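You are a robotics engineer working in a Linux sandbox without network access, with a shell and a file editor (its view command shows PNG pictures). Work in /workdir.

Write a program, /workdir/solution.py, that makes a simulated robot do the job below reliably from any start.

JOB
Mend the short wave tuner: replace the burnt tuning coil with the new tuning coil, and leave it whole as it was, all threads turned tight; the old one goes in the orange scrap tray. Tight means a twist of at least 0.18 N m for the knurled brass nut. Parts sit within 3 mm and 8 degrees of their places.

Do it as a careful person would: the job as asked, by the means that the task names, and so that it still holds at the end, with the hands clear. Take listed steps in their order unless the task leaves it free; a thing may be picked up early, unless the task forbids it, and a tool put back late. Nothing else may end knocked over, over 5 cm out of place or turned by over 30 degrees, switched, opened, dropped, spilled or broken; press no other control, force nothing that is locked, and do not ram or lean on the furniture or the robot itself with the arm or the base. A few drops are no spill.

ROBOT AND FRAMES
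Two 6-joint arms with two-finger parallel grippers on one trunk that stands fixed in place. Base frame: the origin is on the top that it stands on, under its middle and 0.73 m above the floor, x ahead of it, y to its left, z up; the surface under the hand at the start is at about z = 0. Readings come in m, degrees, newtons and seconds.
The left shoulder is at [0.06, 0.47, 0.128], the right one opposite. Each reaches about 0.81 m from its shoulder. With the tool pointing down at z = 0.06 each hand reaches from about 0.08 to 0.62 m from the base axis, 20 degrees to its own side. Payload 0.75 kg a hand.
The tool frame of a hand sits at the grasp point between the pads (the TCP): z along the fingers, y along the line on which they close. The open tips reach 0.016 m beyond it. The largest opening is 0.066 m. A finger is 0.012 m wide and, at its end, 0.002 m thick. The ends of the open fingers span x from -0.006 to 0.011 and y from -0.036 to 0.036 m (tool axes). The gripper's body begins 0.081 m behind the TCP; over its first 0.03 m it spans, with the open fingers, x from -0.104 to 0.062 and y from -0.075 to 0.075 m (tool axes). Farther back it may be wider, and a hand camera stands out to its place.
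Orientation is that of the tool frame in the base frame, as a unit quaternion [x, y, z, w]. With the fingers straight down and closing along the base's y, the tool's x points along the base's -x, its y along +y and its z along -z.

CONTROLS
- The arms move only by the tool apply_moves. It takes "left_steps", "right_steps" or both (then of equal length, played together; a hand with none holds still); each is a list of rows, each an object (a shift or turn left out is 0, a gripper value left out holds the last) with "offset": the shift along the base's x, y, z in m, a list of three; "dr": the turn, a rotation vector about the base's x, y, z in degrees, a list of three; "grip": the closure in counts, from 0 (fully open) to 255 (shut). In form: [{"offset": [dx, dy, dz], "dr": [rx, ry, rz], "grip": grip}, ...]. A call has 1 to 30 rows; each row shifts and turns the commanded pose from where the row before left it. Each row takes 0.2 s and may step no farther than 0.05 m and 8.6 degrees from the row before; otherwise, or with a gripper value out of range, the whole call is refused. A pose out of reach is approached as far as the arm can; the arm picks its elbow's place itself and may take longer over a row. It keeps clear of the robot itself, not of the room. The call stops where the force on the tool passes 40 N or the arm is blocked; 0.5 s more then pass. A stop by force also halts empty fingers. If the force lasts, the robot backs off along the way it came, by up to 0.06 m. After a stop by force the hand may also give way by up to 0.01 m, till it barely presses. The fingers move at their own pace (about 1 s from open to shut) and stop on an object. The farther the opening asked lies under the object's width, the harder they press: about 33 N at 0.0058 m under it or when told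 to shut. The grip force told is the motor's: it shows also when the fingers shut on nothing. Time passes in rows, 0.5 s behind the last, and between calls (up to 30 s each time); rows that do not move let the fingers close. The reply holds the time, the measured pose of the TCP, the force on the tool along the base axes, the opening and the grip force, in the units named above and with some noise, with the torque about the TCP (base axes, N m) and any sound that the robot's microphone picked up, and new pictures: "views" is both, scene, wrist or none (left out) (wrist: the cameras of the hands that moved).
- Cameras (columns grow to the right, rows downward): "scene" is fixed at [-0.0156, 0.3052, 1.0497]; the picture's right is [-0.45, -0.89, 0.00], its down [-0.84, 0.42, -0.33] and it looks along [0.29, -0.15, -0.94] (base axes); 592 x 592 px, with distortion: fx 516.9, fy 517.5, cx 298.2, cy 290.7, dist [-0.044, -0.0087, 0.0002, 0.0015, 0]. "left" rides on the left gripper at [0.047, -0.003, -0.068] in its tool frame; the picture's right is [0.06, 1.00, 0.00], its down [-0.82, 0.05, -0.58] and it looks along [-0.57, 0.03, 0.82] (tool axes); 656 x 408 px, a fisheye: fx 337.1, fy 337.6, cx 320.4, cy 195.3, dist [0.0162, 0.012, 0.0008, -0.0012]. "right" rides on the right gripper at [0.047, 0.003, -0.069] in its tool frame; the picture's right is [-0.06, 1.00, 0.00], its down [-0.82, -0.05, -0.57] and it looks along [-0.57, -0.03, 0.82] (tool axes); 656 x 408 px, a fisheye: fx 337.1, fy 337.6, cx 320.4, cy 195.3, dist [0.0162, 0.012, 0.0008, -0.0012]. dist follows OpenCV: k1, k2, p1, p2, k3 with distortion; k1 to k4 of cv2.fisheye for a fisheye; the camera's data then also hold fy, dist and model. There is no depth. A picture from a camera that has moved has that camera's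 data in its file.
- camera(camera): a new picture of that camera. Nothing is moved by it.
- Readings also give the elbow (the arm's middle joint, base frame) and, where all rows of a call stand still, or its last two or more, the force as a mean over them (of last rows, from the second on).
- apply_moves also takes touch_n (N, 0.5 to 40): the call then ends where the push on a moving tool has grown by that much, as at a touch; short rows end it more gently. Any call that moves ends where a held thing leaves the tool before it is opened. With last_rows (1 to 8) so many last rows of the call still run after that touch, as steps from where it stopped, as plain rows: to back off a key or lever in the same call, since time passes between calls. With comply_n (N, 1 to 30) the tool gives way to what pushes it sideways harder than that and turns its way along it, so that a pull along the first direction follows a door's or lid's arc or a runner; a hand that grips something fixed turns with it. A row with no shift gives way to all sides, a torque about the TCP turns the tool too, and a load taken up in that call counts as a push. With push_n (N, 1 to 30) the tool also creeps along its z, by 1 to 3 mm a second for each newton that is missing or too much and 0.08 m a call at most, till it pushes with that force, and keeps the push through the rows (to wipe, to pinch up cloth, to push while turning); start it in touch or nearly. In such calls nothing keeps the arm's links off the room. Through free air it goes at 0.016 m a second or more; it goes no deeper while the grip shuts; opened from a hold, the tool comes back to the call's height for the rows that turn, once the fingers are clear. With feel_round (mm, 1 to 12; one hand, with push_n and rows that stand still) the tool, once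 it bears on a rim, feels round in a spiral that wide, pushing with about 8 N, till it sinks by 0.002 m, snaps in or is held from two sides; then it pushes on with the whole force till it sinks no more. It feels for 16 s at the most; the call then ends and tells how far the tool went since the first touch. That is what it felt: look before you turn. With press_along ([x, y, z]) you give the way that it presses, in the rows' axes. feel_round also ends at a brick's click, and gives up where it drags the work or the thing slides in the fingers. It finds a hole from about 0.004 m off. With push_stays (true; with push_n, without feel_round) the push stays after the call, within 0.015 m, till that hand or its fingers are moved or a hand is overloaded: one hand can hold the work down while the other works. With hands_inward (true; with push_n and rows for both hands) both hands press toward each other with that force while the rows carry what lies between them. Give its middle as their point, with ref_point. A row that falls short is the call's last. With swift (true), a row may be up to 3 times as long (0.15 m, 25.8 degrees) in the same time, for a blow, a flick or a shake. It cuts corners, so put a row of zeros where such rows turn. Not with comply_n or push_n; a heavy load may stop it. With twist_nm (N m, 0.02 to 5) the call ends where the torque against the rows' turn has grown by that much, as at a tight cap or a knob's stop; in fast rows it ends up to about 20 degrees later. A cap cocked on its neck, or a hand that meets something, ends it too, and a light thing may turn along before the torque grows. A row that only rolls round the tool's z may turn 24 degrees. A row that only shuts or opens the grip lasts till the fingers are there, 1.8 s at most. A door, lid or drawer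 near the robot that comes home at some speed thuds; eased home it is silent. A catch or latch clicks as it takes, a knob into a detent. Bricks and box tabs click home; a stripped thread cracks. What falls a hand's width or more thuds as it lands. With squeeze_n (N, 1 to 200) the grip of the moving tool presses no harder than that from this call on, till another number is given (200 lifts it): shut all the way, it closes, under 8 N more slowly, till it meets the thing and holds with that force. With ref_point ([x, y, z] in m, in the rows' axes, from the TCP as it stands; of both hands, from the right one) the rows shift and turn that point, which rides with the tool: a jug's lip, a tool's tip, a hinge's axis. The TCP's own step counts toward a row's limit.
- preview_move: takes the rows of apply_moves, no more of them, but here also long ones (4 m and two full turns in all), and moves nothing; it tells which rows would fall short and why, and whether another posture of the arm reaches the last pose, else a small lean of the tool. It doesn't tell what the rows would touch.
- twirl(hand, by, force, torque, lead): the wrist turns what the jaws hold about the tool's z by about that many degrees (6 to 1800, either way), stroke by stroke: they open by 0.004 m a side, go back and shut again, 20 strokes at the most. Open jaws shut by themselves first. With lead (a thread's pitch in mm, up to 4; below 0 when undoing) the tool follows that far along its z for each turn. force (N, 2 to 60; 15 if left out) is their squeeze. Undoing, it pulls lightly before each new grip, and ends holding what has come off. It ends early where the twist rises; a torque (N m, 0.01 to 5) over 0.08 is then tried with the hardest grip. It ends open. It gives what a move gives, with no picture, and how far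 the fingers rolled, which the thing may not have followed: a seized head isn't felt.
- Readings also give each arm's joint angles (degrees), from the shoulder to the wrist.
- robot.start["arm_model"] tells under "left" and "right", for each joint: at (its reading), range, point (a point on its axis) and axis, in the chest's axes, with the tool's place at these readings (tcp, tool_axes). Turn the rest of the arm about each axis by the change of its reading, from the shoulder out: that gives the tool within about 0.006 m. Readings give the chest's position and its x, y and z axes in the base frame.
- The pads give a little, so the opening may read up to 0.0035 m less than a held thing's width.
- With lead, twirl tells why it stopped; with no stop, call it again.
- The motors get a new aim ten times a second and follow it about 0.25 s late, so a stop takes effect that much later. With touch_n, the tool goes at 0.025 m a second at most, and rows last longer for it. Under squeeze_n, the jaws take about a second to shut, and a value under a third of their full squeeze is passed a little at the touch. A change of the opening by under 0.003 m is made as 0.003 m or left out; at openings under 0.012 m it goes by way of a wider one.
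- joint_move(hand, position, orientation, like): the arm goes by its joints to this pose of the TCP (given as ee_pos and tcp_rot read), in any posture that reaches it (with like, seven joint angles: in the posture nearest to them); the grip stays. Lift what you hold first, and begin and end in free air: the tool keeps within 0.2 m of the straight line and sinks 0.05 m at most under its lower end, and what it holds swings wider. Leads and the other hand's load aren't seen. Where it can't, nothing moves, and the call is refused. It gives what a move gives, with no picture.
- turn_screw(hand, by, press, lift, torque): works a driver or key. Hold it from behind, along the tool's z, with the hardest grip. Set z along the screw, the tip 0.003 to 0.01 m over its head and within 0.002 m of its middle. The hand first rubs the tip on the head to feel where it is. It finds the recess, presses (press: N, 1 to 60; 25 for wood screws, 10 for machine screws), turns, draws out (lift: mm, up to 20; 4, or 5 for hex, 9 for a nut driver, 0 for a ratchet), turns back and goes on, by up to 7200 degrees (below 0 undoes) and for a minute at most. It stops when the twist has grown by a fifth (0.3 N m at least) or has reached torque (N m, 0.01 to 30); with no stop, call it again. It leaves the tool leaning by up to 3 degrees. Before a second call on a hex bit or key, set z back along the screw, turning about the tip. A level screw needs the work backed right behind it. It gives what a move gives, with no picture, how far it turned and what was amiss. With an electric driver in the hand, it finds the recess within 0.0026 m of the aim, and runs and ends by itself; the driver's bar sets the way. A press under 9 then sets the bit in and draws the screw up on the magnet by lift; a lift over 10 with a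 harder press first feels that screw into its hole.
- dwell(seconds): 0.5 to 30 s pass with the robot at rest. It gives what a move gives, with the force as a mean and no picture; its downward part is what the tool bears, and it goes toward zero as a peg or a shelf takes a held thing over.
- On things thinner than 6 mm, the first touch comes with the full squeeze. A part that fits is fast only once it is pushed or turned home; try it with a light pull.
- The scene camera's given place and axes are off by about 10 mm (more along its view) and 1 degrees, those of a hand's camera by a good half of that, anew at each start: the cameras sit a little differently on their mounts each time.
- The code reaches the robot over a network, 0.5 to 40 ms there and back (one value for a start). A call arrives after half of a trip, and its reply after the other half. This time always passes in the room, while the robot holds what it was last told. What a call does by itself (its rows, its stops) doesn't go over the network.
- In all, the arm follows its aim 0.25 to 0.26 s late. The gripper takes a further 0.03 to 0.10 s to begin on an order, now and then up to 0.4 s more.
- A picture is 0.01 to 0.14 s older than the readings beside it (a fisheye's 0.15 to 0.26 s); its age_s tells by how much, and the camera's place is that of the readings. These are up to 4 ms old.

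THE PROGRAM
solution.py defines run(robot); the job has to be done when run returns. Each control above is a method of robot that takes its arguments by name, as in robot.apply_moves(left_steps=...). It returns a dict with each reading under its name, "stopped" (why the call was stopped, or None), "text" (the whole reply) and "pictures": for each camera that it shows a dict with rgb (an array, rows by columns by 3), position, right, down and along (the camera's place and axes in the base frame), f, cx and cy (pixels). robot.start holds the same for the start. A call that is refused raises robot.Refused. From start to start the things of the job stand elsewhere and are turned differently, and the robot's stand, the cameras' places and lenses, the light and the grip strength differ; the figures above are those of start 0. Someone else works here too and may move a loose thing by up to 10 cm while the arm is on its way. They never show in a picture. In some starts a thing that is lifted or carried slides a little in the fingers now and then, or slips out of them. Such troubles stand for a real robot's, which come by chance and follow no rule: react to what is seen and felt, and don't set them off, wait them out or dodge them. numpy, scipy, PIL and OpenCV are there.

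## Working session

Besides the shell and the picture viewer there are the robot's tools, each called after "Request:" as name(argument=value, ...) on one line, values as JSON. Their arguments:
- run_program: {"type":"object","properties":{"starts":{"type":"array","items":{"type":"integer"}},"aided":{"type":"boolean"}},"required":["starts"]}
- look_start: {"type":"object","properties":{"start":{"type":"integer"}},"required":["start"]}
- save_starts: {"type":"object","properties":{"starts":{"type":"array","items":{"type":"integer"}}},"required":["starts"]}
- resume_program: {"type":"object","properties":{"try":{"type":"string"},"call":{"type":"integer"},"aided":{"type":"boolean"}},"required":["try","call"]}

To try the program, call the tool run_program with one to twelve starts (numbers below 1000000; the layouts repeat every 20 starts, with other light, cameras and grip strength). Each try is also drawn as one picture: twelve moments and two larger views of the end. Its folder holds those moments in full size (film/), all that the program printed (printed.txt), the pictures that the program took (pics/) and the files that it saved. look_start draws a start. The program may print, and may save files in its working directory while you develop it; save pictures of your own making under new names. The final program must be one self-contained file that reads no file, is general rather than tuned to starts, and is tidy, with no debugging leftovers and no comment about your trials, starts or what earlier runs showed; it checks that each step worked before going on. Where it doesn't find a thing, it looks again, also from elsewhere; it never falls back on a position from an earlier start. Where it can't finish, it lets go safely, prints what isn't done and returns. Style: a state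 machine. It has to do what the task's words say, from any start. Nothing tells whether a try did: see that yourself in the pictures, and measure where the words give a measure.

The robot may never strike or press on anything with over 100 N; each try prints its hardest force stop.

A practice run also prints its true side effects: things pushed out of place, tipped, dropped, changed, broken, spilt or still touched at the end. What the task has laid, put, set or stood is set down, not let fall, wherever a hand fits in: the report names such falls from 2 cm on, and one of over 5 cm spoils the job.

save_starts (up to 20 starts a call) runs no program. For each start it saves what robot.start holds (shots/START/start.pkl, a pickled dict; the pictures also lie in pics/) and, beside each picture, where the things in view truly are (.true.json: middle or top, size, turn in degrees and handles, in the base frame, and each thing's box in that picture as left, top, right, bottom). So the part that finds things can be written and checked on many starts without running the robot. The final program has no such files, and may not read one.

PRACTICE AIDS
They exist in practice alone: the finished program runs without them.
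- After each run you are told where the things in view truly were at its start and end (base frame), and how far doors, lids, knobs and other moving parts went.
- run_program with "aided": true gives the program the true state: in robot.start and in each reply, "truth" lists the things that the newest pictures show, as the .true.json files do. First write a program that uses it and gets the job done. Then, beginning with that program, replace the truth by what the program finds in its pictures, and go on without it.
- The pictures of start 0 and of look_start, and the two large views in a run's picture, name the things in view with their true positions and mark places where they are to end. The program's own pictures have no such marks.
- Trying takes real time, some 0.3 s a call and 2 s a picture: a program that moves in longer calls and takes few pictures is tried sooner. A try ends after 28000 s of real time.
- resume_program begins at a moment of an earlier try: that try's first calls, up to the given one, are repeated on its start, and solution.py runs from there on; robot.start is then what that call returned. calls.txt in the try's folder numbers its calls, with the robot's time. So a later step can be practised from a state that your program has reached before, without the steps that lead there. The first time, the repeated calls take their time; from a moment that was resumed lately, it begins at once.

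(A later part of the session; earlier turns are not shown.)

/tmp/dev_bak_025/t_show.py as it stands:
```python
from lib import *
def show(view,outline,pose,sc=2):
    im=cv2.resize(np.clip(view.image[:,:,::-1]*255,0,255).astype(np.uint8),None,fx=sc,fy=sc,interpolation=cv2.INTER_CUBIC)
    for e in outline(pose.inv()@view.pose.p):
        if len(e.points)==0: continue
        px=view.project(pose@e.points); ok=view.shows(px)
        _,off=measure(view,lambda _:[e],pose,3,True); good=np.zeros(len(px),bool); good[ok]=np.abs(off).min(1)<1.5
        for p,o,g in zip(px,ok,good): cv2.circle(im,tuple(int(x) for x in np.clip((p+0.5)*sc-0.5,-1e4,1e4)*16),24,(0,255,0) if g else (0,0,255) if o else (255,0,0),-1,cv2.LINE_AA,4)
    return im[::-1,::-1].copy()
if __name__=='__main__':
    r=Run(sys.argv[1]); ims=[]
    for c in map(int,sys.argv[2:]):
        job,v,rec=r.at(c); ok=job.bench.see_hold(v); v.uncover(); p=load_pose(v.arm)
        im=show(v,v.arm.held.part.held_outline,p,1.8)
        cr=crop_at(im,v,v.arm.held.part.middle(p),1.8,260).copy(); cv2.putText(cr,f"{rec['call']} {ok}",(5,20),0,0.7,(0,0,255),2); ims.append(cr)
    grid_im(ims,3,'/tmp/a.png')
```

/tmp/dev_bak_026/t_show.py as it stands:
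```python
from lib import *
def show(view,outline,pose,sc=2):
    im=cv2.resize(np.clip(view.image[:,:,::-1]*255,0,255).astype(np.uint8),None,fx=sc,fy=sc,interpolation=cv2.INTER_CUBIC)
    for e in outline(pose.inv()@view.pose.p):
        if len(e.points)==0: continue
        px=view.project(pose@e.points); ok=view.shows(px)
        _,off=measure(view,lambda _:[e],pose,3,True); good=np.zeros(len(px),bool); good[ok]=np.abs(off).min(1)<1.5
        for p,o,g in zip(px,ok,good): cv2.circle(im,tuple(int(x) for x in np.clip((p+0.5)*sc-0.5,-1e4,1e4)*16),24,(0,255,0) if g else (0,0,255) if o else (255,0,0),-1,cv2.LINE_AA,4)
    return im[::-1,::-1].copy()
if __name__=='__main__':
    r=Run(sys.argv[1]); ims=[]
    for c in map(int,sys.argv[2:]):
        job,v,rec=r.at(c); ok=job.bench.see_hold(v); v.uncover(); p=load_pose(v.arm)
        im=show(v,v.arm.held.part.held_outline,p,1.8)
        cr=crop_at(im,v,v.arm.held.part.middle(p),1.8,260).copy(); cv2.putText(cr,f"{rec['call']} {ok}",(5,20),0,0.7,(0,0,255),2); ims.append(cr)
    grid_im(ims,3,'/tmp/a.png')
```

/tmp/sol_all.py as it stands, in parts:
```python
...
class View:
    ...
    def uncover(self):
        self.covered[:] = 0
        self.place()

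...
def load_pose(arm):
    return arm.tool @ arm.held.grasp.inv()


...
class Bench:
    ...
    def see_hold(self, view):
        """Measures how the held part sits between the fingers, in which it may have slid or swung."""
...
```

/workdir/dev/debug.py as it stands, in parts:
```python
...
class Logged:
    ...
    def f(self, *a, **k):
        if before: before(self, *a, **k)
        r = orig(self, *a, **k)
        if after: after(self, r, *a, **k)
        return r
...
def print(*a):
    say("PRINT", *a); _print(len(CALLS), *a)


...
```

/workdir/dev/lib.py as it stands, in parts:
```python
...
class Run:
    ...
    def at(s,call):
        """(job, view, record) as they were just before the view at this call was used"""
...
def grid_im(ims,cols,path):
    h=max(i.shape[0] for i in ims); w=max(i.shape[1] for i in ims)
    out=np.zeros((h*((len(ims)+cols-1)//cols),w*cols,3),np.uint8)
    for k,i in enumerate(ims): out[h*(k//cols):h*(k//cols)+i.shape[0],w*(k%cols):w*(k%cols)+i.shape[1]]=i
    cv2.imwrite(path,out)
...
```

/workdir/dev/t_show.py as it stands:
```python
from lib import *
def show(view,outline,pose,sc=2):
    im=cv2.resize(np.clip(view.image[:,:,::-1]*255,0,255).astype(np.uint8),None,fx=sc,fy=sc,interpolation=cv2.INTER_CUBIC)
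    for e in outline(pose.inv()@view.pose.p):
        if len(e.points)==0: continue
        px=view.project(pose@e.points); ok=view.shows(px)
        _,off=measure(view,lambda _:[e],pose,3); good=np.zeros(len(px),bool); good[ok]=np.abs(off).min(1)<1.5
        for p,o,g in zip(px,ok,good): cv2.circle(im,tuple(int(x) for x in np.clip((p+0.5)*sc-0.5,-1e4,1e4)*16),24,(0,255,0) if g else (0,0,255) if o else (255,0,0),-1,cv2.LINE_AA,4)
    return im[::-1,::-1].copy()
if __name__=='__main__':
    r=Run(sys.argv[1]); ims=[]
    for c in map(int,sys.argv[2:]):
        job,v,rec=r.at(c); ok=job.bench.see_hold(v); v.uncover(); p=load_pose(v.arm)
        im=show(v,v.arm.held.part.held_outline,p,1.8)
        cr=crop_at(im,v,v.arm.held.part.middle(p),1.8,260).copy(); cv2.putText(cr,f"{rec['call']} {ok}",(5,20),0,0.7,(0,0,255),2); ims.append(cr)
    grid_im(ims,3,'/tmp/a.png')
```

Request:
run_program(starts=[29,6,42,43,44,47,50,52,55,56], aided=true)

```text
start 29: the program ran to its end; ended at 978 s after 824 calls; force stops 0; side effects: none; picture: runs/029_start29/film.png
truly, at the start (base frame, m): screening can middle [0.345, -0.04, 0.092], turned -90.0 degrees; new tuning coil middle [0.389, 0.214, 0.026], turned 176.0 degrees; knurled brass nut middle [0.345, -0.04, 0.134], turned -90.0 degrees; orange scrap tray top [0.345, -0.28, 0.014], turned -90.0 degrees; tuner case middle [0.345, 0.0, 0.076], turned -90.0 degrees; tuner repair board middle [0.365, 0.0, 0.01], turned -90.0 degrees; orange scrap tray middle [0.345, -0.28, 0.025], turned -90.0 degrees; blue antistatic t-shirt middle [0.635, -0.118, 0.049], its own corners (two of the hem, then the upper outer ends) [[0.543, -0.126, 0.01], [0.645, -0.098, 0.007], [0.554, -0.246, 0.017], [0.567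, -0.058, 0.006]], the middle of its top edge [0.743, -0.149, 0.01], 12% lying open; washing basket middle [0.643, -0.14, 0.06], turned -90.0 degrees; tuner leaflet middle [0.645, 0.228, 0.133], turned -90.0 degrees; yellow measuring lead middle [0.462, -0.472, 0.002]
truly, at the end (base frame, m): screening can middle [0.345, -0.041, 0.092], turned -91.0 degrees; knurled brass nut middle [0.345, -0.041, 0.134], turned 104.0 degrees; burnt tuning coil middle [0.349, -0.278, 0.03], turned 178.0 degrees; orange scrap tray top [0.345, -0.281, 0.014], turned -90.0 degrees; orange scrap tray middle [0.345, -0.281, 0.025], turned -90.0 degrees; black measuring lead middle [0.461, 0.472, 0.002]; yellow measuring lead middle [0.462, -0.472, 0.002]; red measuring lead middle [0.461, 0.525, 0.002]; blue measuring lead middle [0.461, -0.525, 0.002]; black test plug middle [0.592, 0.458, 0.007], turned -90.0 degrees; yellow test plug middle [0.592, -0.458, 0.007], turned -90.0 degrees; black test plug middle [0.592, 0.486, 0.007], turned -90.0 degrees; yellow test plug middle [0.592, -0.486, 0.007], turned -90.0 degrees; red test plug middle [0.592, 0.511, 0.007], turned -90.0 degrees; blue test plug middle [0.592, -0.511, 0.007], turned -90.0 degrees; red test plug middle [0.592, 0.539, 0.007], turned -90.0 degrees
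398 Trouble in putting the nut on the rod: the nut has left the fingers
816 The nut took 0.28 N m after 6.1 turns.
824 The tuner is mended.

start 6: the program ran to its end; ended at 885 s after 763 calls; force stops 0; side effects: none; picture: runs/029_start6/film.png
truly, at the start (base frame, m): screening can middle [0.345, -0.04, 0.092], turned -90.0 degrees; new tuning coil middle [0.384, 0.223, 0.026], turned 7.0 degrees; knurled brass nut middle [0.345, -0.04, 0.134], turned -90.0 degrees; orange scrap tray top [0.345, -0.28, 0.014], turned -90.0 degrees; tuner case middle [0.345, 0.0, 0.076], turned -90.0 degrees; tuner repair board middle [0.365, 0.0, 0.01], turned -90.0 degrees; orange scrap tray middle [0.345, -0.28, 0.025], turned -90.0 degrees; tuner leaflet middle [0.645, 0.228, 0.133], turned -90.0 degrees; blue antistatic t-shirt middle [0.635, -0.118, 0.049], its own corners (two of the hem, then the upper outer ends) [[0.543, -0.126, 0.01], [0.645, -0.098, 0.007], [0.554, -0.246, 0.017], [0.567, -0.058, 0.006]], the middle of its top edge [0.743, -0.149, 0.01], 12% lying open; washing basket middle [0.643, -0.14, 0.06], turned -90.0 degrees
truly, at the end (base frame, m): screening can middle [0.345, -0.04, 0.092], turned -104.0 degrees; new tuning coil middle [0.345, -0.04, 0.088], turned 90.0 degrees; knurled brass nut middle [0.345, -0.04, 0.134], turned -125.0 degrees; burnt tuning coil middle [0.339, -0.283, 0.03], turned -1.0 degrees; orange scrap tray top [0.345, -0.28, 0.014], turned -90.0 degrees; orange scrap tray middle [0.345, -0.28, 0.025], turned -90.0 degrees; yellow measuring lead middle [0.462, -0.472, 0.002]; black measuring lead middle [0.461, 0.472, 0.002]; blue measuring lead middle [0.461, -0.525, 0.002]; red measuring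 lead middle [0.461, 0.525, 0.002]; yellow test plug middle [0.592, -0.458, 0.007], turned -90.0 degrees; black test plug middle [0.592, 0.458, 0.007], turned -90.0 degrees; yellow test plug middle [0.592, -0.486, 0.007], turned -90.0 degrees; black test plug middle [0.592, 0.486, 0.007], turned -90.0 degrees; blue test plug middle [0.592, -0.511, 0.007], turned -90.0 degrees; red test plug middle [0.592, 0.511, 0.007], turned -90.0 degrees
755 The nut took 0.34 N m after 6.0 turns.
763 The tuner is mended.

start 42: the program ran to its end; ended at 991 s after 858 calls; force stops 0; side effects: none; picture: runs/029_start42/film.png
truly, at the start (base frame, m): screening can middle [0.345, -0.04, 0.092], turned -90.0 degrees; new tuning coil middle [0.265, 0.208, 0.026], turned 176.0 degrees; knurled brass nut middle [0.345, -0.04, 0.134], turned -90.0 degrees; orange scrap tray top [0.345, -0.28, 0.014], turned -90.0 degrees; tuner case middle [0.345, 0.0, 0.076], turned -90.0 degrees; orange scrap tray middle [0.345, -0.28, 0.025], turned -90.0 degrees; tuner repair board middle [0.365, 0.0, 0.01], turned -90.0 degrees; blue antistatic t-shirt middle [0.635, -0.118, 0.049], its own corners (two of the hem, then the upper outer ends) [[0.543, -0.126, 0.01], [0.645, -0.098, 0.007], [0.554, -0.246, 0.017], [0.567, -0.058, 0.006]], the middle of its top edge [0.743, -0.149, 0.01], 12% lying open; washing basket middle [0.643, -0.14, 0.06], turned -90.0 degrees; yellow measuring lead middle [0.462, -0.472, 0.002]; tuner leaflet middle [0.645, 0.228, 0.133], turned -90.0 degrees
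truly, at the end (base frame, m): screening can middle [0.345, -0.04, 0.092], turned -90.0 degrees; new tuning coil middle [0.345, -0.04, 0.088], turned 90.0 degrees; knurled brass nut middle [0.345, -0.04, 0.134], turned -160.0 degrees; burnt tuning coil middle [0.34, -0.286, 0.03], turned 0.0 degrees; orange scrap tray top [0.345, -0.28, 0.014], turned -90.0 degrees; orange scrap tray middle [0.345, -0.28, 0.025], turned -90.0 degrees; black measuring lead middle [0.461, 0.472, 0.002]; yellow measuring lead middle [0.462, -0.472, 0.002]; red measuring lead middle [0.461, 0.525, 0.002]; blue measuring lead middle [0.461, -0.525, 0.002]; yellow test plug middle [0.592, -0.458, 0.007], turned -90.0 degrees; black test plug middle [0.592, 0.458, 0.007], turned -90.0 degrees; yellow test plug middle [0.592, -0.486, 0.007], turned -90.0 degrees; black test plug middle [0.592, 0.486, 0.007], turned -90.0 degrees; blue test plug middle [0.592, -0.511, 0.007], turned -90.0 degrees; red test plug middle [0.592, 0.511, 0.007], turned -90.0 degrees
850 The nut took 0.29 N m after 6.1 turns.
858 The tuner is mended.

start 43: the program ran to its end; ended at 889 s after 782 calls; force stops 0; side effects: none; picture: runs/029_start43/film.png
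truly, at the start (base frame, m): screening can middle [0.345, -0.04, 0.092], turned -90.0 degrees; new tuning coil middle [0.256, 0.197, 0.026], turned -177.0 degrees; knurled brass nut middle [0.345, -0.04, 0.134], turned -90.0 degrees; orange scrap tray top [0.345, -0.28, 0.014], turned -90.0 degrees; tuner case middle [0.345, 0.0, 0.076], turned -90.0 degrees; tuner repair board middle [0.365, 0.0, 0.01], turned -90.0 degrees; orange scrap tray middle [0.345, -0.28, 0.025], turned -90.0 degrees; blue antistatic t-shirt middle [0.635, -0.118, 0.049], its own corners (two of the hem, then the upper outer ends) [[0.543, -0.126, 0.01], [0.645, -0.098, 0.007], [0.554, -0.246, 0.017], [0.567, -0.058, 0.006]], the middle of its top edge [0.743, -0.149, 0.01], 12% lying open; tuner leaflet middle [0.645, 0.228, 0.133], turned -90.0 degrees; yellow measuring lead middle [0.462, -0.472, 0.002]; washing basket middle [0.643, -0.14, 0.06], turned -90.0 degrees
truly, at the end (base frame, m): screening can middle [0.341, -0.043, 0.092], turned -78.0 degrees; new tuning coil middle [0.34, -0.043, 0.088], turned 87.0 degrees; knurled brass nut middle [0.34, -0.043, 0.134], turned -81.0 degrees; burnt tuning coil middle [0.336, -0.278, 0.03], turned 1.0 degrees; orange scrap tray top [0.345, -0.28, 0.014], turned -90.0 degrees; orange scrap tray middle [0.345, -0.28, 0.025], turned -90.0 degrees; yellow measuring lead middle [0.462, -0.472, 0.002]; black measuring lead middle [0.461, 0.472, 0.002]; blue measuring lead middle [0.461, -0.525, 0.002]; red measuring lead middle [0.461, 0.525, 0.002]; black test plug middle [0.592, 0.458, 0.007], turned -90.0 degrees; yellow test plug middle [0.592, -0.458, 0.007], turned -90.0 degrees; black test plug middle [0.592, 0.486, 0.007],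 turned -90.0 degrees; yellow test plug middle [0.592, -0.486, 0.007], turned -90.0 degrees; red test plug middle [0.592, 0.511, 0.007], turned -90.0 degrees; blue test plug middle [0.592, -0.511, 0.007], turned -90.0 degrees
330 Trouble in putting the can back: the can is not where it was
774 The nut took 0.29 N m after 6.2 turns.
782 The tuner is mended.

start 44: the program ran to its end; ended at 1811 s after 1570 calls; force stops 0; side effects: none; picture: runs/029_start44/film.png
truly, at the start (base frame, m): screening can middle [0.345, 0.06, 0.092], turned -90.0 degrees; new tuning coil middle [0.27, 0.275, 0.026], turned 177.0 degrees; knurled brass nut middle [0.345, 0.06, 0.134], turned -90.0 degrees; orange scrap tray top [0.345, -0.18, 0.014], turned -90.0 degrees; tuner case middle [0.345, 0.1, 0.076], turned -90.0 degrees; tuner repair board middle [0.365, 0.1, 0.01], turned -90.0 degrees; orange scrap tray middle [0.345, -0.18, 0.025], turned -90.0 degrees; tuner leaflet middle [0.645, 0.328, 0.133], turned -90.0 degrees; blue antistatic t-shirt middle [0.635, -0.018, 0.049], its own corners (two of the hem, then the upper outer ends) [[0.543, -0.026, 0.01], [0.645, 0.002, 0.007], [0.554, -0.146, 0.017], [0.567, 0.042, 0.006]], the middle of its top edge [0.743, -0.049, 0.01], 12% lying open
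truly, at the end (base frame, m): screening can middle [0.343, 0.062, 0.092], turned 5.0 degrees; knurled brass nut middle [0.027, 0.203, 0.012], turned -41.0 degrees; burnt tuning coil middle [0.348, -0.177, 0.03], turned 0.0 degrees; orange scrap tray top [0.344, -0.179, 0.014], turned -90.0 degrees; blue measuring lead middle [0.461, -0.425, 0.002]; yellow measuring lead middle [0.462, -0.372, 0.002]; orange scrap tray middle [0.344, -0.179, 0.025], turned -90.0 degrees; black measuring lead middle [0.461, 0.572, 0.002]; tuner case middle [0.344, 0.102, 0.076], turned -90.0 degrees; red measuring lead middle [0.461, 0.625, 0.002]; tuner repair board middle [0.364, 0.101, 0.01], turned -90.0 degrees; blue test plug middle [0.592, -0.411, 0.007], turned -90.0 degrees; yellow test plug middle [0.592, -0.386, 0.007], turned -90.0 degrees; blue test plug middle [0.592, -0.439, 0.007], turned -90.0 degrees; yellow test plug middle [0.592, -0.358, 0.007], turned -90.0 degrees; tuner leaflet middle [0.645, 0.328, 0.133], turned -90.0 degrees
450 Trouble in putting the nut on the rod: the nut has left the fingers
1146 Trouble in screwing the nut tight: the nut does not get tight
1178 Trouble in putting the nut on the rod: the nut has left the fingers
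1243 Trouble in putting the nut on the rod: no hand can take the nut where it is
1259 Trouble in putting the nut on the rod: no hand can take the nut where it is
1275 Trouble in putting the nut on the rod: no hand can take the nut where it is
1315 Trouble in putting the nut on the rod: no hand can take the nut where it is
1333 Trouble in putting the nut on the rod: no hand can take the nut where it is
1351 Trouble in putting the nut on the rod: no hand can take the nut where it is
1369 Trouble in putting the nut on the rod: no hand can take the nut where it is
1391 Trouble in putting the nut on the rod: the nut is not where it was
1412 Trouble in putting the nut on the rod: the nut is not where it was
1455 Trouble in putting the nut on the rod: the nut is not where it was
1472 Trouble in putting the nut on the rod: no hand can take the nut where it is
1474 Trouble in getting the hands free and finding what is lost: the right hand did not get where it had to go
1491 Trouble in putting the nut on the rod: no hand can take the nut where it is
1509 Trouble in putting the nut on the rod: no hand can take the nut where it is
1511 Trouble in getting the hands free and finding what is lost: the right hand did not get where it had to go
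1547 Trouble in putting the nut on the rod: no hand can take the nut where it is
1565 Trouble in putting the nut on the rod: no hand can take the nut where it is
1567 Trouble in getting the hands free and finding what is lost: the right hand did not get where it had to go
1570 Not done: putting the nut on the rod, and the steps after it.

start 47: the program ran to its end; ended at 924 s after 802 calls; force stops 0; side effects: none; picture: runs/029_start47/film.png
truly, at the start (base frame, m): screening can middle [0.345, 0.01, 0.092], turned -90.0 degrees; new tuning coil middle [0.346, 0.378, 0.026], turned 179.0 degrees; knurled brass nut middle [0.345, 0.01, 0.134], turned -90.0 degrees; orange scrap tray top [0.345, -0.23, 0.014], turned -90.0 degrees; tuner case middle [0.345, 0.05, 0.076], turned -90.0 degrees; orange scrap tray middle [0.345, -0.23, 0.025], turned -90.0 degrees; tuner repair board middle [0.365, 0.05, 0.01], turned -90.0 degrees; blue antistatic t-shirt middle [0.635, -0.068, 0.049], its own corners (two of the hem, then the upper outer ends) [[0.543, -0.076, 0.01], [0.645, -0.048, 0.007], [0.554, -0.196, 0.017], [0.567, -0.008, 0.006]], the middle of its top edge [0.743, -0.099, 0.01], 12% lying open; washing basket middle [0.643, -0.09, 0.06], turned -90.0 degrees; tuner leaflet middle [0.645, 0.278, 0.133], turned -90.0 degrees; yellow measuring lead middle [0.462, -0.422, 0.002]
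truly, at the end (base frame, m): screening can middle [0.344, 0.009, 0.092], turned -68.0 degrees; knurled brass nut middle [0.344, 0.009, 0.134], turned -33.0 degrees; burnt tuning coil middle [0.348, -0.234, 0.03], turned -180.0 degrees; orange scrap tray top [0.345, -0.231, 0.014], turned -90.0 degrees; orange scrap tray middle [0.345, -0.231, 0.025], turned -90.0 degrees; yellow measuring lead middle [0.462, -0.422, 0.002]; blue measuring lead middle [0.461, -0.475, 0.002]; black measuring lead middle [0.461, 0.522, 0.002]; red measuring lead middle [0.461, 0.575, 0.002]; yellow test plug middle [0.592, -0.408, 0.007], turned -90.0 degrees; yellow test plug middle [0.592, -0.436, 0.007], turned -90.0 degrees; blue test plug middle [0.592, -0.461, 0.007], turned -90.0 degrees; black test plug middle [0.592, 0.508, 0.007], turned -90.0 degrees; blue test plug middle [0.592, -0.489, 0.007], turned -90.0 degrees; tuner case middle [0.345, 0.049, 0.076], turned -90.0 degrees; black test plug middle [0.592, 0.536, 0.007], turned -90.0 degrees
794 The nut took 0.30 N m after 6.1 turns.
802 The tuner is mended.

start 50: the program ran to its end; ended at 951 s after 841 calls; force stops 0; side effects: none; picture: runs/029_start50/film.png
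truly, at the start (base frame, m): screening can middle [0.345, -0.04, 0.092], turned -90.0 degrees; new tuning coil middle [0.294, 0.243, 0.026], turned 176.0 degrees; knurled brass nut middle [0.345, -0.04, 0.134], turned -90.0 degrees; orange scrap tray top [0.345, -0.28, 0.014], turned -90.0 degrees; tuner case middle [0.345, 0.0, 0.076], turned -90.0 degrees; orange scrap tray middle [0.345, -0.28, 0.025], turned -90.0 degrees; tuner repair board middle [0.365, 0.0, 0.01], turned -90.0 degrees; tuner leaflet middle [0.645, 0.228, 0.133], turned -90.0 degrees; blue antistatic t-shirt middle [0.635, -0.118, 0.049], its own corners (two of the hem, then the upper outer ends) [[0.543, -0.126, 0.01], [0.645, -0.098, 0.007], [0.554, -0.246, 0.017], [0.567, -0.058, 0.006]], the middle of its top edge [0.743, -0.149, 0.01], 12% lying open; washing basket middle [0.643, -0.14, 0.06], turned -90.0 degrees; black measuring lead middle [0.461, 0.472, 0.002]; yellow measuring lead middle [0.462, -0.472, 0.002]
truly, at the end (base frame, m): screening can middle [0.345, -0.041, 0.092], turned -106.0 degrees; new tuning coil middle [0.345, -0.04, 0.088], turned 91.0 degrees; knurled brass nut middle [0.345, -0.04, 0.134], turned -124.0 degrees; burnt tuning coil middle [0.339, -0.285, 0.03], turned 1.0 degrees; orange scrap tray top [0.345, -0.28, 0.014], turned -90.0 degrees; orange scrap tray middle [0.345, -0.28, 0.025], turned -90.0 degrees; black measuring lead middle [0.461, 0.472, 0.002]; yellow measuring lead middle [0.462, -0.472, 0.002]; red measuring lead middle [0.461, 0.525, 0.002]; blue measuring lead middle [0.461, -0.525, 0.002]; yellow test plug middle [0.592, -0.458, 0.007], turned -90.0 degrees; black test plug middle [0.592, 0.458, 0.007], turned -90.0 degrees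; yellow test plug middle [0.592, -0.486, 0.007], turned -90.0 degrees; black test plug middle [0.592, 0.486, 0.007], turned -90.0 degrees; blue test plug middle [0.592, -0.511, 0.007], turned -90.0 degrees; red test plug middle [0.592, 0.511, 0.007], turned -90.0 degrees
833 The nut took 0.28 N m after 6.1 turns.
841 The tuner is mended.

start 52: the program ran to its end; ended at 924 s after 811 calls; force stops 0; side effects: none; picture: runs/029_start52/film.png
truly, at the start (base frame, m): screening can middle [0.345, 0.01, 0.092], turned -90.0 degrees; new tuning coil middle [0.38, 0.281, 0.026], turned -2.0 degrees; knurled brass nut middle [0.345, 0.01, 0.134], turned -90.0 degrees; orange scrap tray top [0.345, -0.23, 0.014], turned -90.0 degrees; tuner case middle [0.345, 0.05, 0.076], turned -90.0 degrees; orange scrap tray middle [0.345, -0.23, 0.025], turned -90.0 degrees; tuner repair board middle [0.365, 0.05, 0.01], turned -90.0 degrees; blue antistatic t-shirt middle [0.635, -0.068, 0.049], its own corners (two of the hem, then the upper outer ends) [[0.543, -0.076, 0.01], [0.645, -0.048, 0.007], [0.554, -0.196, 0.017], [0.567, -0.008, 0.006]], the middle of its top edge [0.743, -0.099, 0.01], 12% lying open; washing basket middle [0.643, -0.09, 0.06], turned -90.0 degrees
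truly, at the end (base frame, m): screening can middle [0.344, 0.01, 0.092], turned -72.0 degrees; knurled brass nut middle [0.344, 0.01, 0.134], turned 148.0 degrees; burnt tuning coil middle [0.346, -0.233, 0.03], turned 179.0 degrees; orange scrap tray top [0.345, -0.23, 0.014], turned -90.0 degrees; orange scrap tray middle [0.345, -0.23, 0.025], turned -90.0 degrees; yellow measuring lead middle [0.462, -0.422, 0.002]; blue measuring lead middle [0.461, -0.475, 0.002]; black measuring lead middle [0.461, 0.522, 0.002]; red measuring lead middle [0.461, 0.575, 0.002]; yellow test plug middle [0.592, -0.408, 0.007], turned -90.0 degrees; yellow test plug middle [0.592, -0.436, 0.007], turned -90.0 degrees; blue test plug middle [0.592, -0.461, 0.007], turned -90.0 degrees; blue test plug middle [0.592, -0.489, 0.007], turned -90.0 degrees; black test plug middle [0.592, 0.508, 0.007], turned -90.0 degrees; tuner case middle [0.344, 0.05, 0.076], turned -90.0 degrees; black test plug middle [0.592, 0.536, 0.007], turned -90.0 degrees
803 The nut took 0.31 N m after 6.1 turns.
811 The tuner is mended.

start 55: the program ran to its end; ended at 869 s after 781 calls; force stops 0; side effects: none; picture: runs/029_start55/film.png
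truly, at the start (base frame, m): screening can middle [0.345, -0.09, 0.092], turned -90.0 degrees; new tuning coil middle [0.329, 0.136, 0.026], turned -114.0 degrees; knurled brass nut middle [0.345, -0.09, 0.134], turned -90.0 degrees; orange scrap tray top [0.345, -0.33, 0.014], turned -90.0 degrees; tuner case middle [0.345, -0.05, 0.076], turned -90.0 degrees; orange scrap tray middle [0.345, -0.33, 0.025], turned -90.0 degrees; tuner repair board middle [0.365, -0.05, 0.01], turned -90.0 degrees; yellow measuring lead middle [0.462, -0.522, 0.002]; blue antistatic t-shirt middle [0.635, -0.167, 0.049], its own corners (two of the hem, then the upper outer ends) [[0.543, -0.176, 0.01], [0.645, -0.148, 0.007], [0.554, -0.296, 0.017], [0.567, -0.108, 0.006]], the middle of its top edge [0.743, -0.199, 0.01], 12% lying open; washing basket middle [0.643, -0.19, 0.06], turned -90.0 degrees; tuner leaflet middle [0.645, 0.178, 0.133], turned -90.0 degrees; blue measuring lead middle [0.461, -0.575, 0.002]; yellow test plug middle [0.592, -0.508, 0.007], turned -90.0 degrees
truly, at the end (base frame, m): screening can middle [0.345, -0.092, 0.092], turned -120.0 degrees; new tuning coil middle [0.345, -0.091, 0.088], turned -89.0 degrees; knurled brass nut middle [0.345, -0.091, 0.134], turned -149.0 degrees; burnt tuning coil middle [0.341, -0.329, 0.03], turned 179.0 degrees; orange scrap tray top [0.345, -0.331, 0.014], turned -90.0 degrees; orange scrap tray middle [0.345, -0.331, 0.025], turned -90.0 degrees; black measuring lead middle [0.461, 0.422, 0.002]; red measuring lead middle [0.461, 0.475, 0.002]; yellow measuring lead middle [0.462, -0.522, 0.002]; blue measuring lead middle [0.461, -0.575, 0.002]; black test plug middle [0.592, 0.436, 0.007], turned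 -90.0 degrees; red test plug middle [0.592, 0.461, 0.007], turned -90.0 degrees; red test plug middle [0.592, 0.489, 0.007], turned -90.0 degrees; yellow test plug middle [0.592, -0.508, 0.007], turned -90.0 degrees; tuner case middle [0.345, -0.051, 0.076], turned -90.0 degrees; yellow test plug middle [0.592, -0.536, 0.007], turned -90.0 degrees
773 The nut took 0.29 N m after 6.0 turns.
781 The tuner is mended.

start 56: the program ran to its end; ended at 448 s after 311 calls; force stops 0; side effects: none; picture: runs/029_start56/film.png
truly, at the start (base frame, m): screening can middle [0.345, 0.06, 0.092], turned -90.0 degrees; new tuning coil middle [0.382, 0.266, 0.026], turned 176.0 degrees; knurled brass nut middle [0.345, 0.06, 0.134], turned -90.0 degrees; orange scrap tray top [0.345, -0.18, 0.014], turned -90.0 degrees; orange scrap tray middle [0.345, -0.18, 0.025], turned -90.0 degrees; tuner case middle [0.345, 0.1, 0.076], turned -90.0 degrees; tuner repair board middle [0.365, 0.1, 0.01], turned -90.0 degrees; blue antistatic t-shirt middle [0.635, -0.018, 0.049], its own corners (two of the hem, then the upper outer ends) [[0.543, -0.026, 0.01], [0.645, 0.002, 0.007], [0.554, -0.146, 0.017], [0.567, 0.042, 0.006]], the middle of its top edge [0.743, -0.049, 0.01], 12% lying open; washing basket middle [0.643, -0.04, 0.06], turned -90.0 degrees; yellow measuring lead middle [0.462, -0.372, 0.002]; tuner leaflet middle [0.645, 0.328, 0.133], turned -90.0 degrees
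truly, at the end (base frame, m): screening can middle [0.246, -0.064, 0.046], turned -120.0 degrees; new tuning coil middle [0.382, 0.266, 0.026], turned 179.0 degrees; knurled brass nut middle [0.16, 0.143, 0.007], turned -131.0 degrees; burnt tuning coil middle [0.34, -0.189, 0.03], turned -178.0 degrees; orange scrap tray top [0.345, -0.18, 0.014], turned -90.0 degrees; blue measuring lead middle [0.461, -0.425, 0.002]; yellow measuring lead middle [0.462, -0.372, 0.002]; orange scrap tray middle [0.345, -0.18, 0.025], turned -90.0 degrees; black measuring lead middle [0.461, 0.572, 0.002]; tuner case middle [0.345, 0.1, 0.076], turned -90.0 degrees; red measuring lead middle [0.461, 0.625, 0.002]; yellow test plug middle [0.592, -0.386, 0.007], turned -90.0 degrees; blue test plug middle [0.592, -0.411, 0.007], turned -90.0 degrees; tuner repair board middle [0.365, 0.1, 0.01], turned -90.0 degrees; yellow test plug middle [0.592, -0.358, 0.007], turned -90.0 degrees; blue test plug middle [0.592, -0.439, 0.007], turned -90.0 degrees
135 Trouble in taking off the nut: the nut has left the fingers
287 Trouble in putting the burnt coil in the scrap tray: the right hand cannot put the burnt coil down as it holds it
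287 Trouble in getting the hands free and finding what is lost: there is no place for the burnt coil as it is held
287 Trouble in getting the hands free and finding what is lost: there is no place for the burnt coil as it is held
287 Trouble in getting the hands free and finding what is lost: there is no place for the burnt coil as it is held
287 Trouble in getting the hands free and finding what is lost: there is no place for the burnt coil as it is held
288 Trouble in leaving off: there is no place for the burnt coil as it is held
311 Not done: putting the burnt coil in the scrap tray, and the steps after it.
```

```bash
cd /workdir/dev; ./L 029_start56 120 311 150 | grep -v "settle\|exert\|roll\|view" | cut -c1-150 | tail -75
```

```text
 121 gripped l w 24.8 up 2.1 tw 0.02 load [ -0.3   0.2 146.7]
 128   feel 5.0 True 6 l w 23.8 up -1.3 tw -0.03 load [ -0.2  -0.8 151.7]
 134   feel 7.0 True 6 l w 23.8 up -1.0 tw -0.05 load [ -0.1   0.6 161.4]
 135 !! ['stopped in row 3 (left hand): the held thing left the tool; the commanded pose is now the measured one']
 135 PRINT Trouble in taking off the nut: the nut has left the fingers
 135 STATE recover
 140   see scrap tray 46/0.87 [ 346.  -182.6   -0. ]  err [ 1.  -2.6  0. ] tilt 0/0
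 140   see nut 70/0.97 [348.9  56.8 147. ] rod err [ 3.8 -3.   0.5] tilt 2/0
 140 STATE take_off_nut
 142   reset aim [-0.3 -0.9 -0.6 -0.   0.4 -0.3]
 144   see nut 67/0.93 [348.4  57.  146. ] rod err [ 3.4 -2.9 -0.5] tilt 1/0
 144 plan nut ('left', 0, array([54.3, 30.2, 61. ,  0.9, 90.7,  7. ]))
 148   see nut 69/0.96 [348.6  57.1 146.8] rod err [ 3.5 -2.8  0.3] tilt 1/0
 153 gripped l w 23.8 up -0.2 tw 0.03 load [ -0.1   0.2 146.8]
 158   see nut 70/0.97 [348.7  57.  147.2] rod err [ 3.8 -3.   0.7] tilt 1/0
 164 gripped l w 24.8 up -0.1 tw -0.08 load [ -1.4   0.3 147.2]
 170   feel 5.0 True 5 l w 24.8 up 1.6 tw -0.02 load [  0.6  -0.1 156.1]
 175   feel 7.0 True 5 l w 24.8 up -2.6 tw 0.02 load [ -1.3   1.3 163.3]
 178   hold True 3 49/0.89 change [ 1.2  0.1 -0.3  0.2  0.8 -0. ] err [ 3.6 -3.2  0.7] tilt 2/2
 181   hold True 3 53/0.96 change [-0.4  0.   0.5  0.   1.6 -0. ] err [ 4.3 -1.5 -0. ] tilt 2/0
 184   feel -7.6 False 2 l w 24.8 up 12.4 tw -0.01 load [-186.1   81.2   12.6]
 184 lowered -0.4 l w 24.8 up 12.4 tw -0.01 load [-186.1   81.2   12.6]
 187 STATE take_off_nut
 191   see new coil 43/0.83 [387.3 233.6  26.5]  err [ 3.6 -2.5  2.1] tilt 93/90
 191   see nut 57/0.79 [164.3 140.8  13.2]  err [ 4.2 -2.1 -0.3] tilt 1/0
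 191 STATE take_off_can
 194   see can 102/0.73 [348.6  56.8 128.1] rod err [ 3.4 -3.4  0.1] tilt 0/0
 194 plan can ('left', 0, array([54.3, 31. , 66.7,  0.8, 84.1,  7. ]))
 197   see can 93/0.69 [348.9  56.9 128.4] rod err [ 3.8 -3.3  0.4] tilt 0/0
 201 gripped l w 52.1 up 1.2 tw 0.02 load [ -0.5   1.1 128.4]
 207   feel 7.0 True 6 l w 52.1 up -1.3 tw 0.01 load [ -0.9   1.3 135.8]
 210   hold True 3 89/0.86 change [-0.9  0.  -0.3  0.1  0.5 -0. ] err [ 3.5 -3.2  1. ] tilt 1/1
 213   hold True 3 89/0.86 change [ 0.1  0.  -0.   0.1  0.1 -0. ] err [ 2.2 -2.4  1.2] tilt 0/0
 213   see scrap tray 36/1.00 [ 348.2 -185.5    0. ]  err [ 3.2 -5.5  0. ] tilt 0/0
 216   feel -7.2 False 2 l w 52.1 up 7.5 tw -0.06 load [ -99.  -124.3   83.2]
 216 lowered 1.2 l w 52.1 up 7.5 tw -0.06 load [ -99.  -124.3   83.2]
 219 STATE take_off_can
 223   see scrap tray 56/0.84 [ 351.2 -182.9   -0. ]  err [ 6.2 -2.9  0. ] tilt 0/0
 223   see can 112/0.81 [249.  -65.8  82.1]  err [ 1.9 -1.9  0.1] tilt 0/0
 223 STATE unplug_burnt_coil
 227   see burnt coil 73/0.76 [348.8  56.2 116.7] rod err [ 4.2 -4.8 -1.3] tilt 2/0
 237   feel -12.0 False 4 r w 0.0 up 6.2 tw 0.01 tool [  1.  -52.6  71. ]
 242   see burnt coil 67/0.70 [348.9  56.3 117.4] rod err [ 4.  -5.1 -0.6] tilt 3/0
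 246 gripped l w 31.4 up 1.7 tw -0.04 load [ -0.4   1.3 117.4]
 250 !! ['heard: pop']
 254 STATE scrap_burnt_coil
 259   see burnt coil 84/0.88 [348.4  55.4 118.1] rod err [ 3.8 -5.8 -0.9] tilt 2/0
 264   see can 92/0.65 [248.1 -65.4  82.3]  err [ 1.6 -1.5  0.3] tilt 1/0
 264   see scrap tray 85/1.00 [ 345.7 -183.9    0. ]  err [ 0.7 -3.9  0. ] tilt 0/0
 264 plan burnt coil ('right', -55, array([45.8, 41.8, 66.4, 59.6, 66.4, 81.7]))
 268   see burnt coil 76/0.79 [349.8  56.5 118.4] rod err [ 4.2 -2.4 -0.6] tilt 2/0
 274 gripped r w 31.4 up 0.8 tw -0.03 load [ -0.    0.  118.3]
 281   feel 7.0 True 7 r w 31.4 up -1.6 tw 0.04 load [  0.4   0.2 124.9]
 284   hold True 3 55/0.71 change [ 1.4  0.7 -2.5  1.2  2.5  1.5] err [ 5.5 -2.9  1.4] tilt 2/1
 287   hold True 8 57/0.70 change [-2.3  0.  -1.4 -0.3 35.  -0.2] err [  2.7   2.6 -13.9] tilt 54/91
 287   see scrap tray 40/0.82 [ 346.7 -184.2    0. ]  err [ 1.7 -4.2  0. ] tilt 0/0
 287 PRINT Trouble in putting the burnt coil in the scrap tray: the right hand cannot put the burnt coil down as it holds it
 287 STATE recover
 287 PRINT Trouble in getting the hands free and finding what is lost: there is no place for the burnt coil as it is held
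 287 STATE recover
 287 PRINT Trouble in getting the hands free and finding what is lost: there is no place for the burnt coil as it is held
 287 STATE recover
 287 PRINT Trouble in getting the hands free and finding what is lost: there is no place for the burnt coil as it is held
 287 STATE recover
 287 PRINT Trouble in getting the hands free and finding what is lost: there is no place for the burnt coil as it is held
 288 PRINT Trouble in leaving off: there is no place for the burnt coil as it is held
 307   feel -20.0 True 11 r w 31.0 up 1.5 tw -0.01 load [  -4.3 -214.2   47.2]
 311 PRINT Not done: putting the burnt coil in the scrap tray, and the steps after it.
```

```bash
cd /workdir/dev; cat > /tmp/t56.py <<'EOF'
import sys; sys.path.insert(0,'/workdir/dev')
from t_show import *
import lib
r=Run('029_start56'); ims=[]
for c in (284,287):
    job,v,rec=r.at(c); b=job.bench
    p0=load_pose(v.arm); part=v.arm.held.part
    F=[]; f0=lib.fit
    def ff(*a): f=f0(*a); F.append(f); return f
    lib.fit=ff; b.see_hold(v); lib.fit=f0; v.uncover()
    print(c,[(f.found,round(f.share,2)) for f in F])
    ims+= [show(v,part.held_outline,F[0].pose,1),show(v,part.held_outline,load_pose(v.arm),1)]
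grid_im(ims,2,'/tmp/a.png')
EOF
python3 /tmp/t56.py
```

```text
284 [(55, 0.71)]
287 [(39, 0.51), (15, 0.47), (57, 0.7), (33, 0.45), (35, 0.47)]
```

View /tmp/a.png

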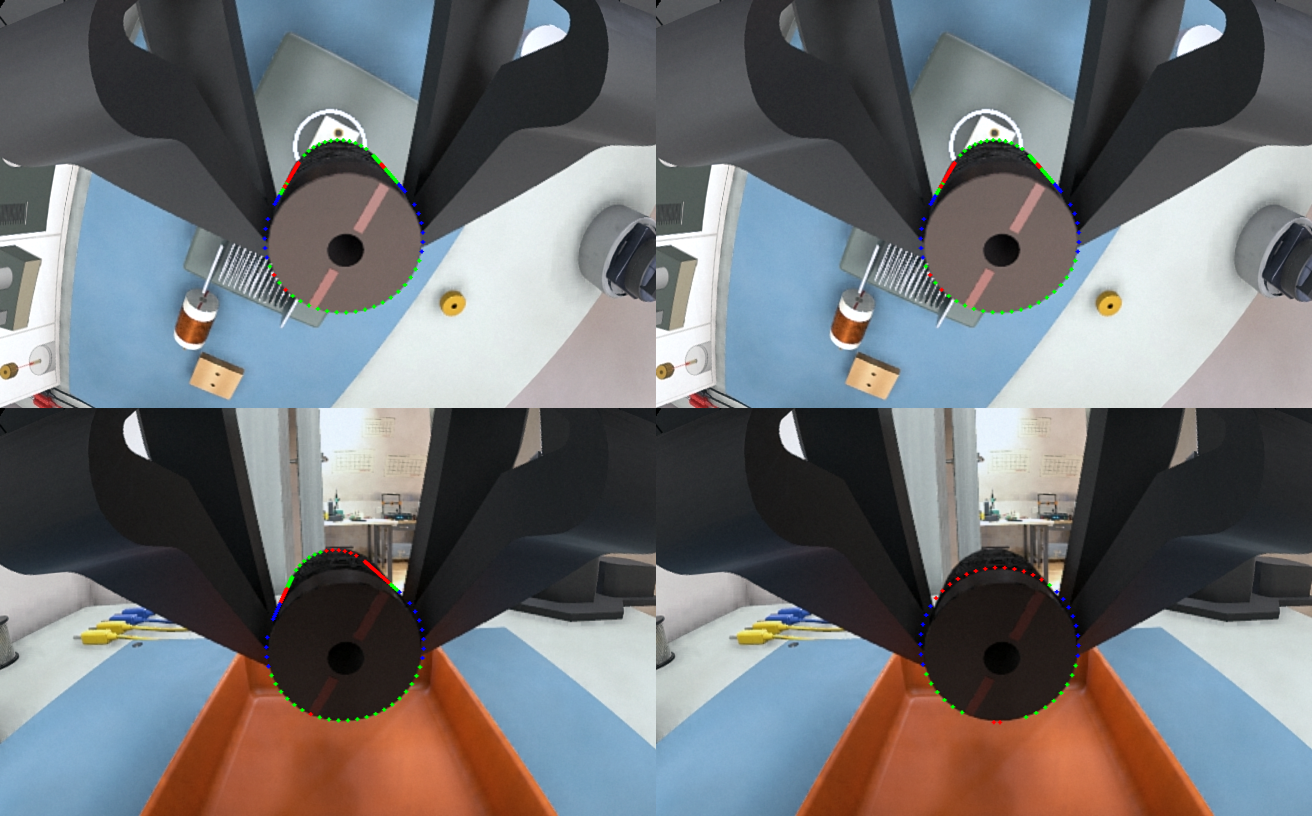

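```bash
cd /workdir/dev; ./L 029_start44 425 640 150 | grep -v "settle\|exert\|roll\|view\|scrap tray\|coil stand\|burnt coil" | cut -c1-150 | head -70; ./L 029_start44 1090 1300 150 | grep -v "settle\|exert\|roll\|view\|scrap tray\|coil stand\|burnt coil" | cut -c1-150 | head -60
```

```text
 427   feel -10.9 False 6 l w 51.8 up 5.8 tw -0.02 load [ -1.   -0.2 129.2]
 427 lowered 1.2 l w 51.8 up 5.8 tw -0.02 load [ -1.   -0.2 129.2]
 430 STATE put_on_can
 433   see can 95/0.68 [350.1  62.4 129. ] rod err [5.1 2.  1.1] tilt 1/0
 433 STATE lay_on_nut
 436   see nut 64/0.88 [166.2 145.3  13.2]  err [ 4.2  1.4 -0.3] tilt 1/0
 436 plan nut ('left', 0, array([ 71. ,  10.7, 118.9,   3.8,  52.3, -17.3]))
 440   see nut 68/0.93 [166.  146.   13.4]  err [ 4.   2.1 -0.1] tilt 1/0
 446 gripped l w 25.1 up -0.2 tw 0.03 load [-184.7   85.5   13.4]
 449   feel 7.0 True 3 l w 25.1 up -1.6 tw -0.04 load [-183.5   82.9   19.7]
 450 !! ['stopped in row 6 (left hand): the held thing left the tool; the commanded pose is now the measured one']
 450 PRINT Trouble in putting the nut on the rod: the nut has left the fingers
 450 STATE recover
 453   reset aim [-0.4  0.1 -1.5  0.6  0.3 -1.1]
 456   see nut 47/0.65 [193.1 140.2  13.5]  err [ 4.1  1.2 -5. ] tilt 1/153
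 456 STATE lay_on_nut
 459   see nut 41/0.57 [193.2 140.8  14.9]  err [ 4.2  1.8 -3.6] tilt 0/153
 459 plan nut ('left', 0, array([ 67.1,  12.1, 116.5,   3.8,  52.4,  69.6]))
 463   see nut 45/0.62 [194.5 141.   13.1]  err [ 5.5  1.9 -5.4] tilt 1/153
 468 gripped l w 24.8 up 0.2 tw 0.02 load [-155.2   80.7   13.1]
 471   feel 7.0 True 3 l w 24.8 up -2.8 tw -0.01 load [-153.5   77.9   20.3]
 474   hold True 3 53/0.95 change [  4.1   0.1  -3.3  -0.1 -20.    0. ] err [ 3.3  2.5 -1.3] tilt 20/153
 477   hold True 3 54/0.98 change [-0.2 -0.1  0.4 -0.1  0.5 -0. ] err [ 4.6  3.3 -0.5] tilt 1/174
 481   hold True 3 52/0.95 change [ 0.  -0.   0.2  0.  -1.4 -0. ] err [ 5.2  3.9 -0.6] tilt 1/173
 491   feel -8.6 False 4 l w 24.6 up 6.0 tw -0.02 load [  0.7  -0.  153.4]
 504   feel -7.5 False 5 l w 24.6 up 7.3 tw 0.01 load [  1.7  -1.4 153.3]
 515   feel -7.6 True 6 l w 24.6 up -1.5 tw 0.01 load [ -0.2   1.7 145.9]
 517   hold True 3 53/0.98 change [ 0.  -0.  -0.2  0.3  0.9  0.1] err [ 4.7  3.2 -0.5] tilt 2/176
 521   feel -6.0 False 4 l w 24.6 up 5.1 tw -0.01 load [  0.2   0.9 144.3]
 521 lowered -2.2 l w 24.6 up 5.1 tw -0.01 load [  0.2   0.9 144.3]
 524 STATE lay_on_nut
 528   see nut 63/0.88 [350.2  62.  138.4] rod err [ 5.1  3.1 -2.1] tilt 1/180
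 528 STATE tighten_nut
 528 plan nut ('left', 0, array([53.5, 29.8, 62.3,  4.2, 88.9, -3.7]))
 532   see nut 55/0.76 [350.5  62.3 138.1] rod err [ 5.5  3.3 -2.4] tilt 0/180
 538 gripped l w 24.5 up 2.7 tw 0.02 load [ -0.7  -0.1 138.1]
 543   see nut 51/0.71 [350.4  62.8 138.8] rod err [ 5.4  3.8 -1.7] tilt 0/180
 548 gripped l w 24.2 up 1.7 tw -0.01 load [  0.2  -1.  138.8]
 588   see nut 47/0.65 [350.   63.8 139.3] rod err [ 5.1  3.8 -2.2] tilt 0/179
 591 gripped l w 25.3 up 0.7 tw -0.02 load [ -0.4  -0.  139.3]
 630   see nut 48/0.67 [350.   63.7 138.5] rod err [ 5.   3.7 -2. ] tilt 0/180
 633 gripped l w 23.7 up 3.9 tw -0.04 load [ -0.8   0.1 138.5]
1100   see nut 45/0.62 [349.1  65.3 138.5] rod err [ 5.1  4.3 -2. ] tilt 0/180
1104 gripped l w 25.1 up 0.0 tw -0.03 load [  0.1   0.5 138.5]
1143   feel 7.0 True 5 l w 23.7 up -1.7 tw 0.04 load [  0.6   0.9 146.6]
1146   hold True 3 40/0.74 change [-1.9 -0.2  0.2 -0.4  1.3  0. ] err [ 5.8  4.8 -3. ] tilt 3/179
1146 PRINT Trouble in screwing the nut tight: the nut does not get tight
1146 STATE recover
1150   hold True 3 41/0.76 change [-0.7  0.2 -0.6 -0.1  9.5  0. ] err [ 3.9  3.9 -2.7] tilt 10/179
1153   hold True 8 35/0.67 change [ 0.8  0.  -1.7 -0.1  1.3  0. ] err [ 3.1  5.  -1.2] tilt 2/170
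1155   feel -6.4 False 1 l w 23.5 up 15.9 tw -0.01 load [-186.1   80.6   13.2]
1155 lowered 0.2 l w 23.5 up 15.9 tw -0.01 load [-186.1   80.6   13.2]
1158 STATE tighten_nut
1158 STATE lay_on_nut
1162   see nut 89/0.85 [164.4 142.5   0.4]  err [ 4.5  2.4 -0.1] tilt 178/180
1162 plan nut None
1162 plan nut None
1162 plan nut ('left', 140, array([ 76.2,  37.3,  85.5,  -3.6,  98.6, -10.5]))
1166   see nut 94/0.89 [163.5 143.3   0.3]  err [ 3.7  3.2 -0.2] tilt 179/180
1169 gripped l w 25.0 up 1.4 tw -0.05 load [-186.    79.8    0.2]
1174   feel 7.0 True 5 l w 25.0 up -1.9 tw -0.03 load [-185.5   77.2    8.1]
1177   hold True 3 90/1.00 change [-1.6 -0.1  0.2 -0.2  1.4 -0.1] err [ 4.   3.7 -1.4] tilt 179/180
1178 !! ['stopped in row 8 (left hand): the held thing left the tool; the commanded pose is now the measured one']
1178 PRINT Trouble in putting the nut on the rod: the nut has left the fingers
1178 STATE recover
1181   reset aim [-0.3 -1.1  1.3  0.3 -0.4  0. ]
1184   see nut 0/0.00 None  
1187   see nut 0/0.00 None  
1190   see nut 0/0.00 None  
1193   see nut 0/0.00 None  
1196   see nut 0/0.00 None  
1199   see nut 0/0.00 None  
1203   see nut 0/0.00 None  
1207   see nut 0/0.00 None  
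1211   see nut 0/0.00 None  
1215   see nut 0/0.00 None  
1219   see nut 0/0.00 None  
1222   see nut 0/0.00 None  
1225   see nut 31/0.51 [ 522.3 -380.5   23. ]  err [ 495.4 -590.    10.8] tilt 88/90
1228   see nut 7/0.10 None  
1228 STATE lay_on_nut
1231   see nut 21/0.35 None  
1234   see nut 19/0.31 None  
1237   see nut 21/0.35 None  
1240   see nut 31/0.52 [ 522.6 -380.    23.3]  err [ 495.7 -589.5   11. ] tilt 87/90
1243   see nut 14/0.23 None  
1243 plan nut None
1243 plan nut None
1243 plan nut None
1243 plan nut None
1243 PRINT Trouble in putting the nut on the rod: no hand can take the nut where it is
1243 STATE recover
1243 STATE lay_on_nut
1247   see nut 22/0.37 None  
1250   see nut 20/0.32 None  
1253   see nut 21/0.35 None  
1256   see nut 31/0.52 [ 523.9 -380.1   23.5]  err [ 497.1 -589.6   11. ] tilt 86/90
1259   see nut 13/0.22 None  
1259 plan nut None
1259 plan nut None
1259 plan nut None
1259 plan nut None
```

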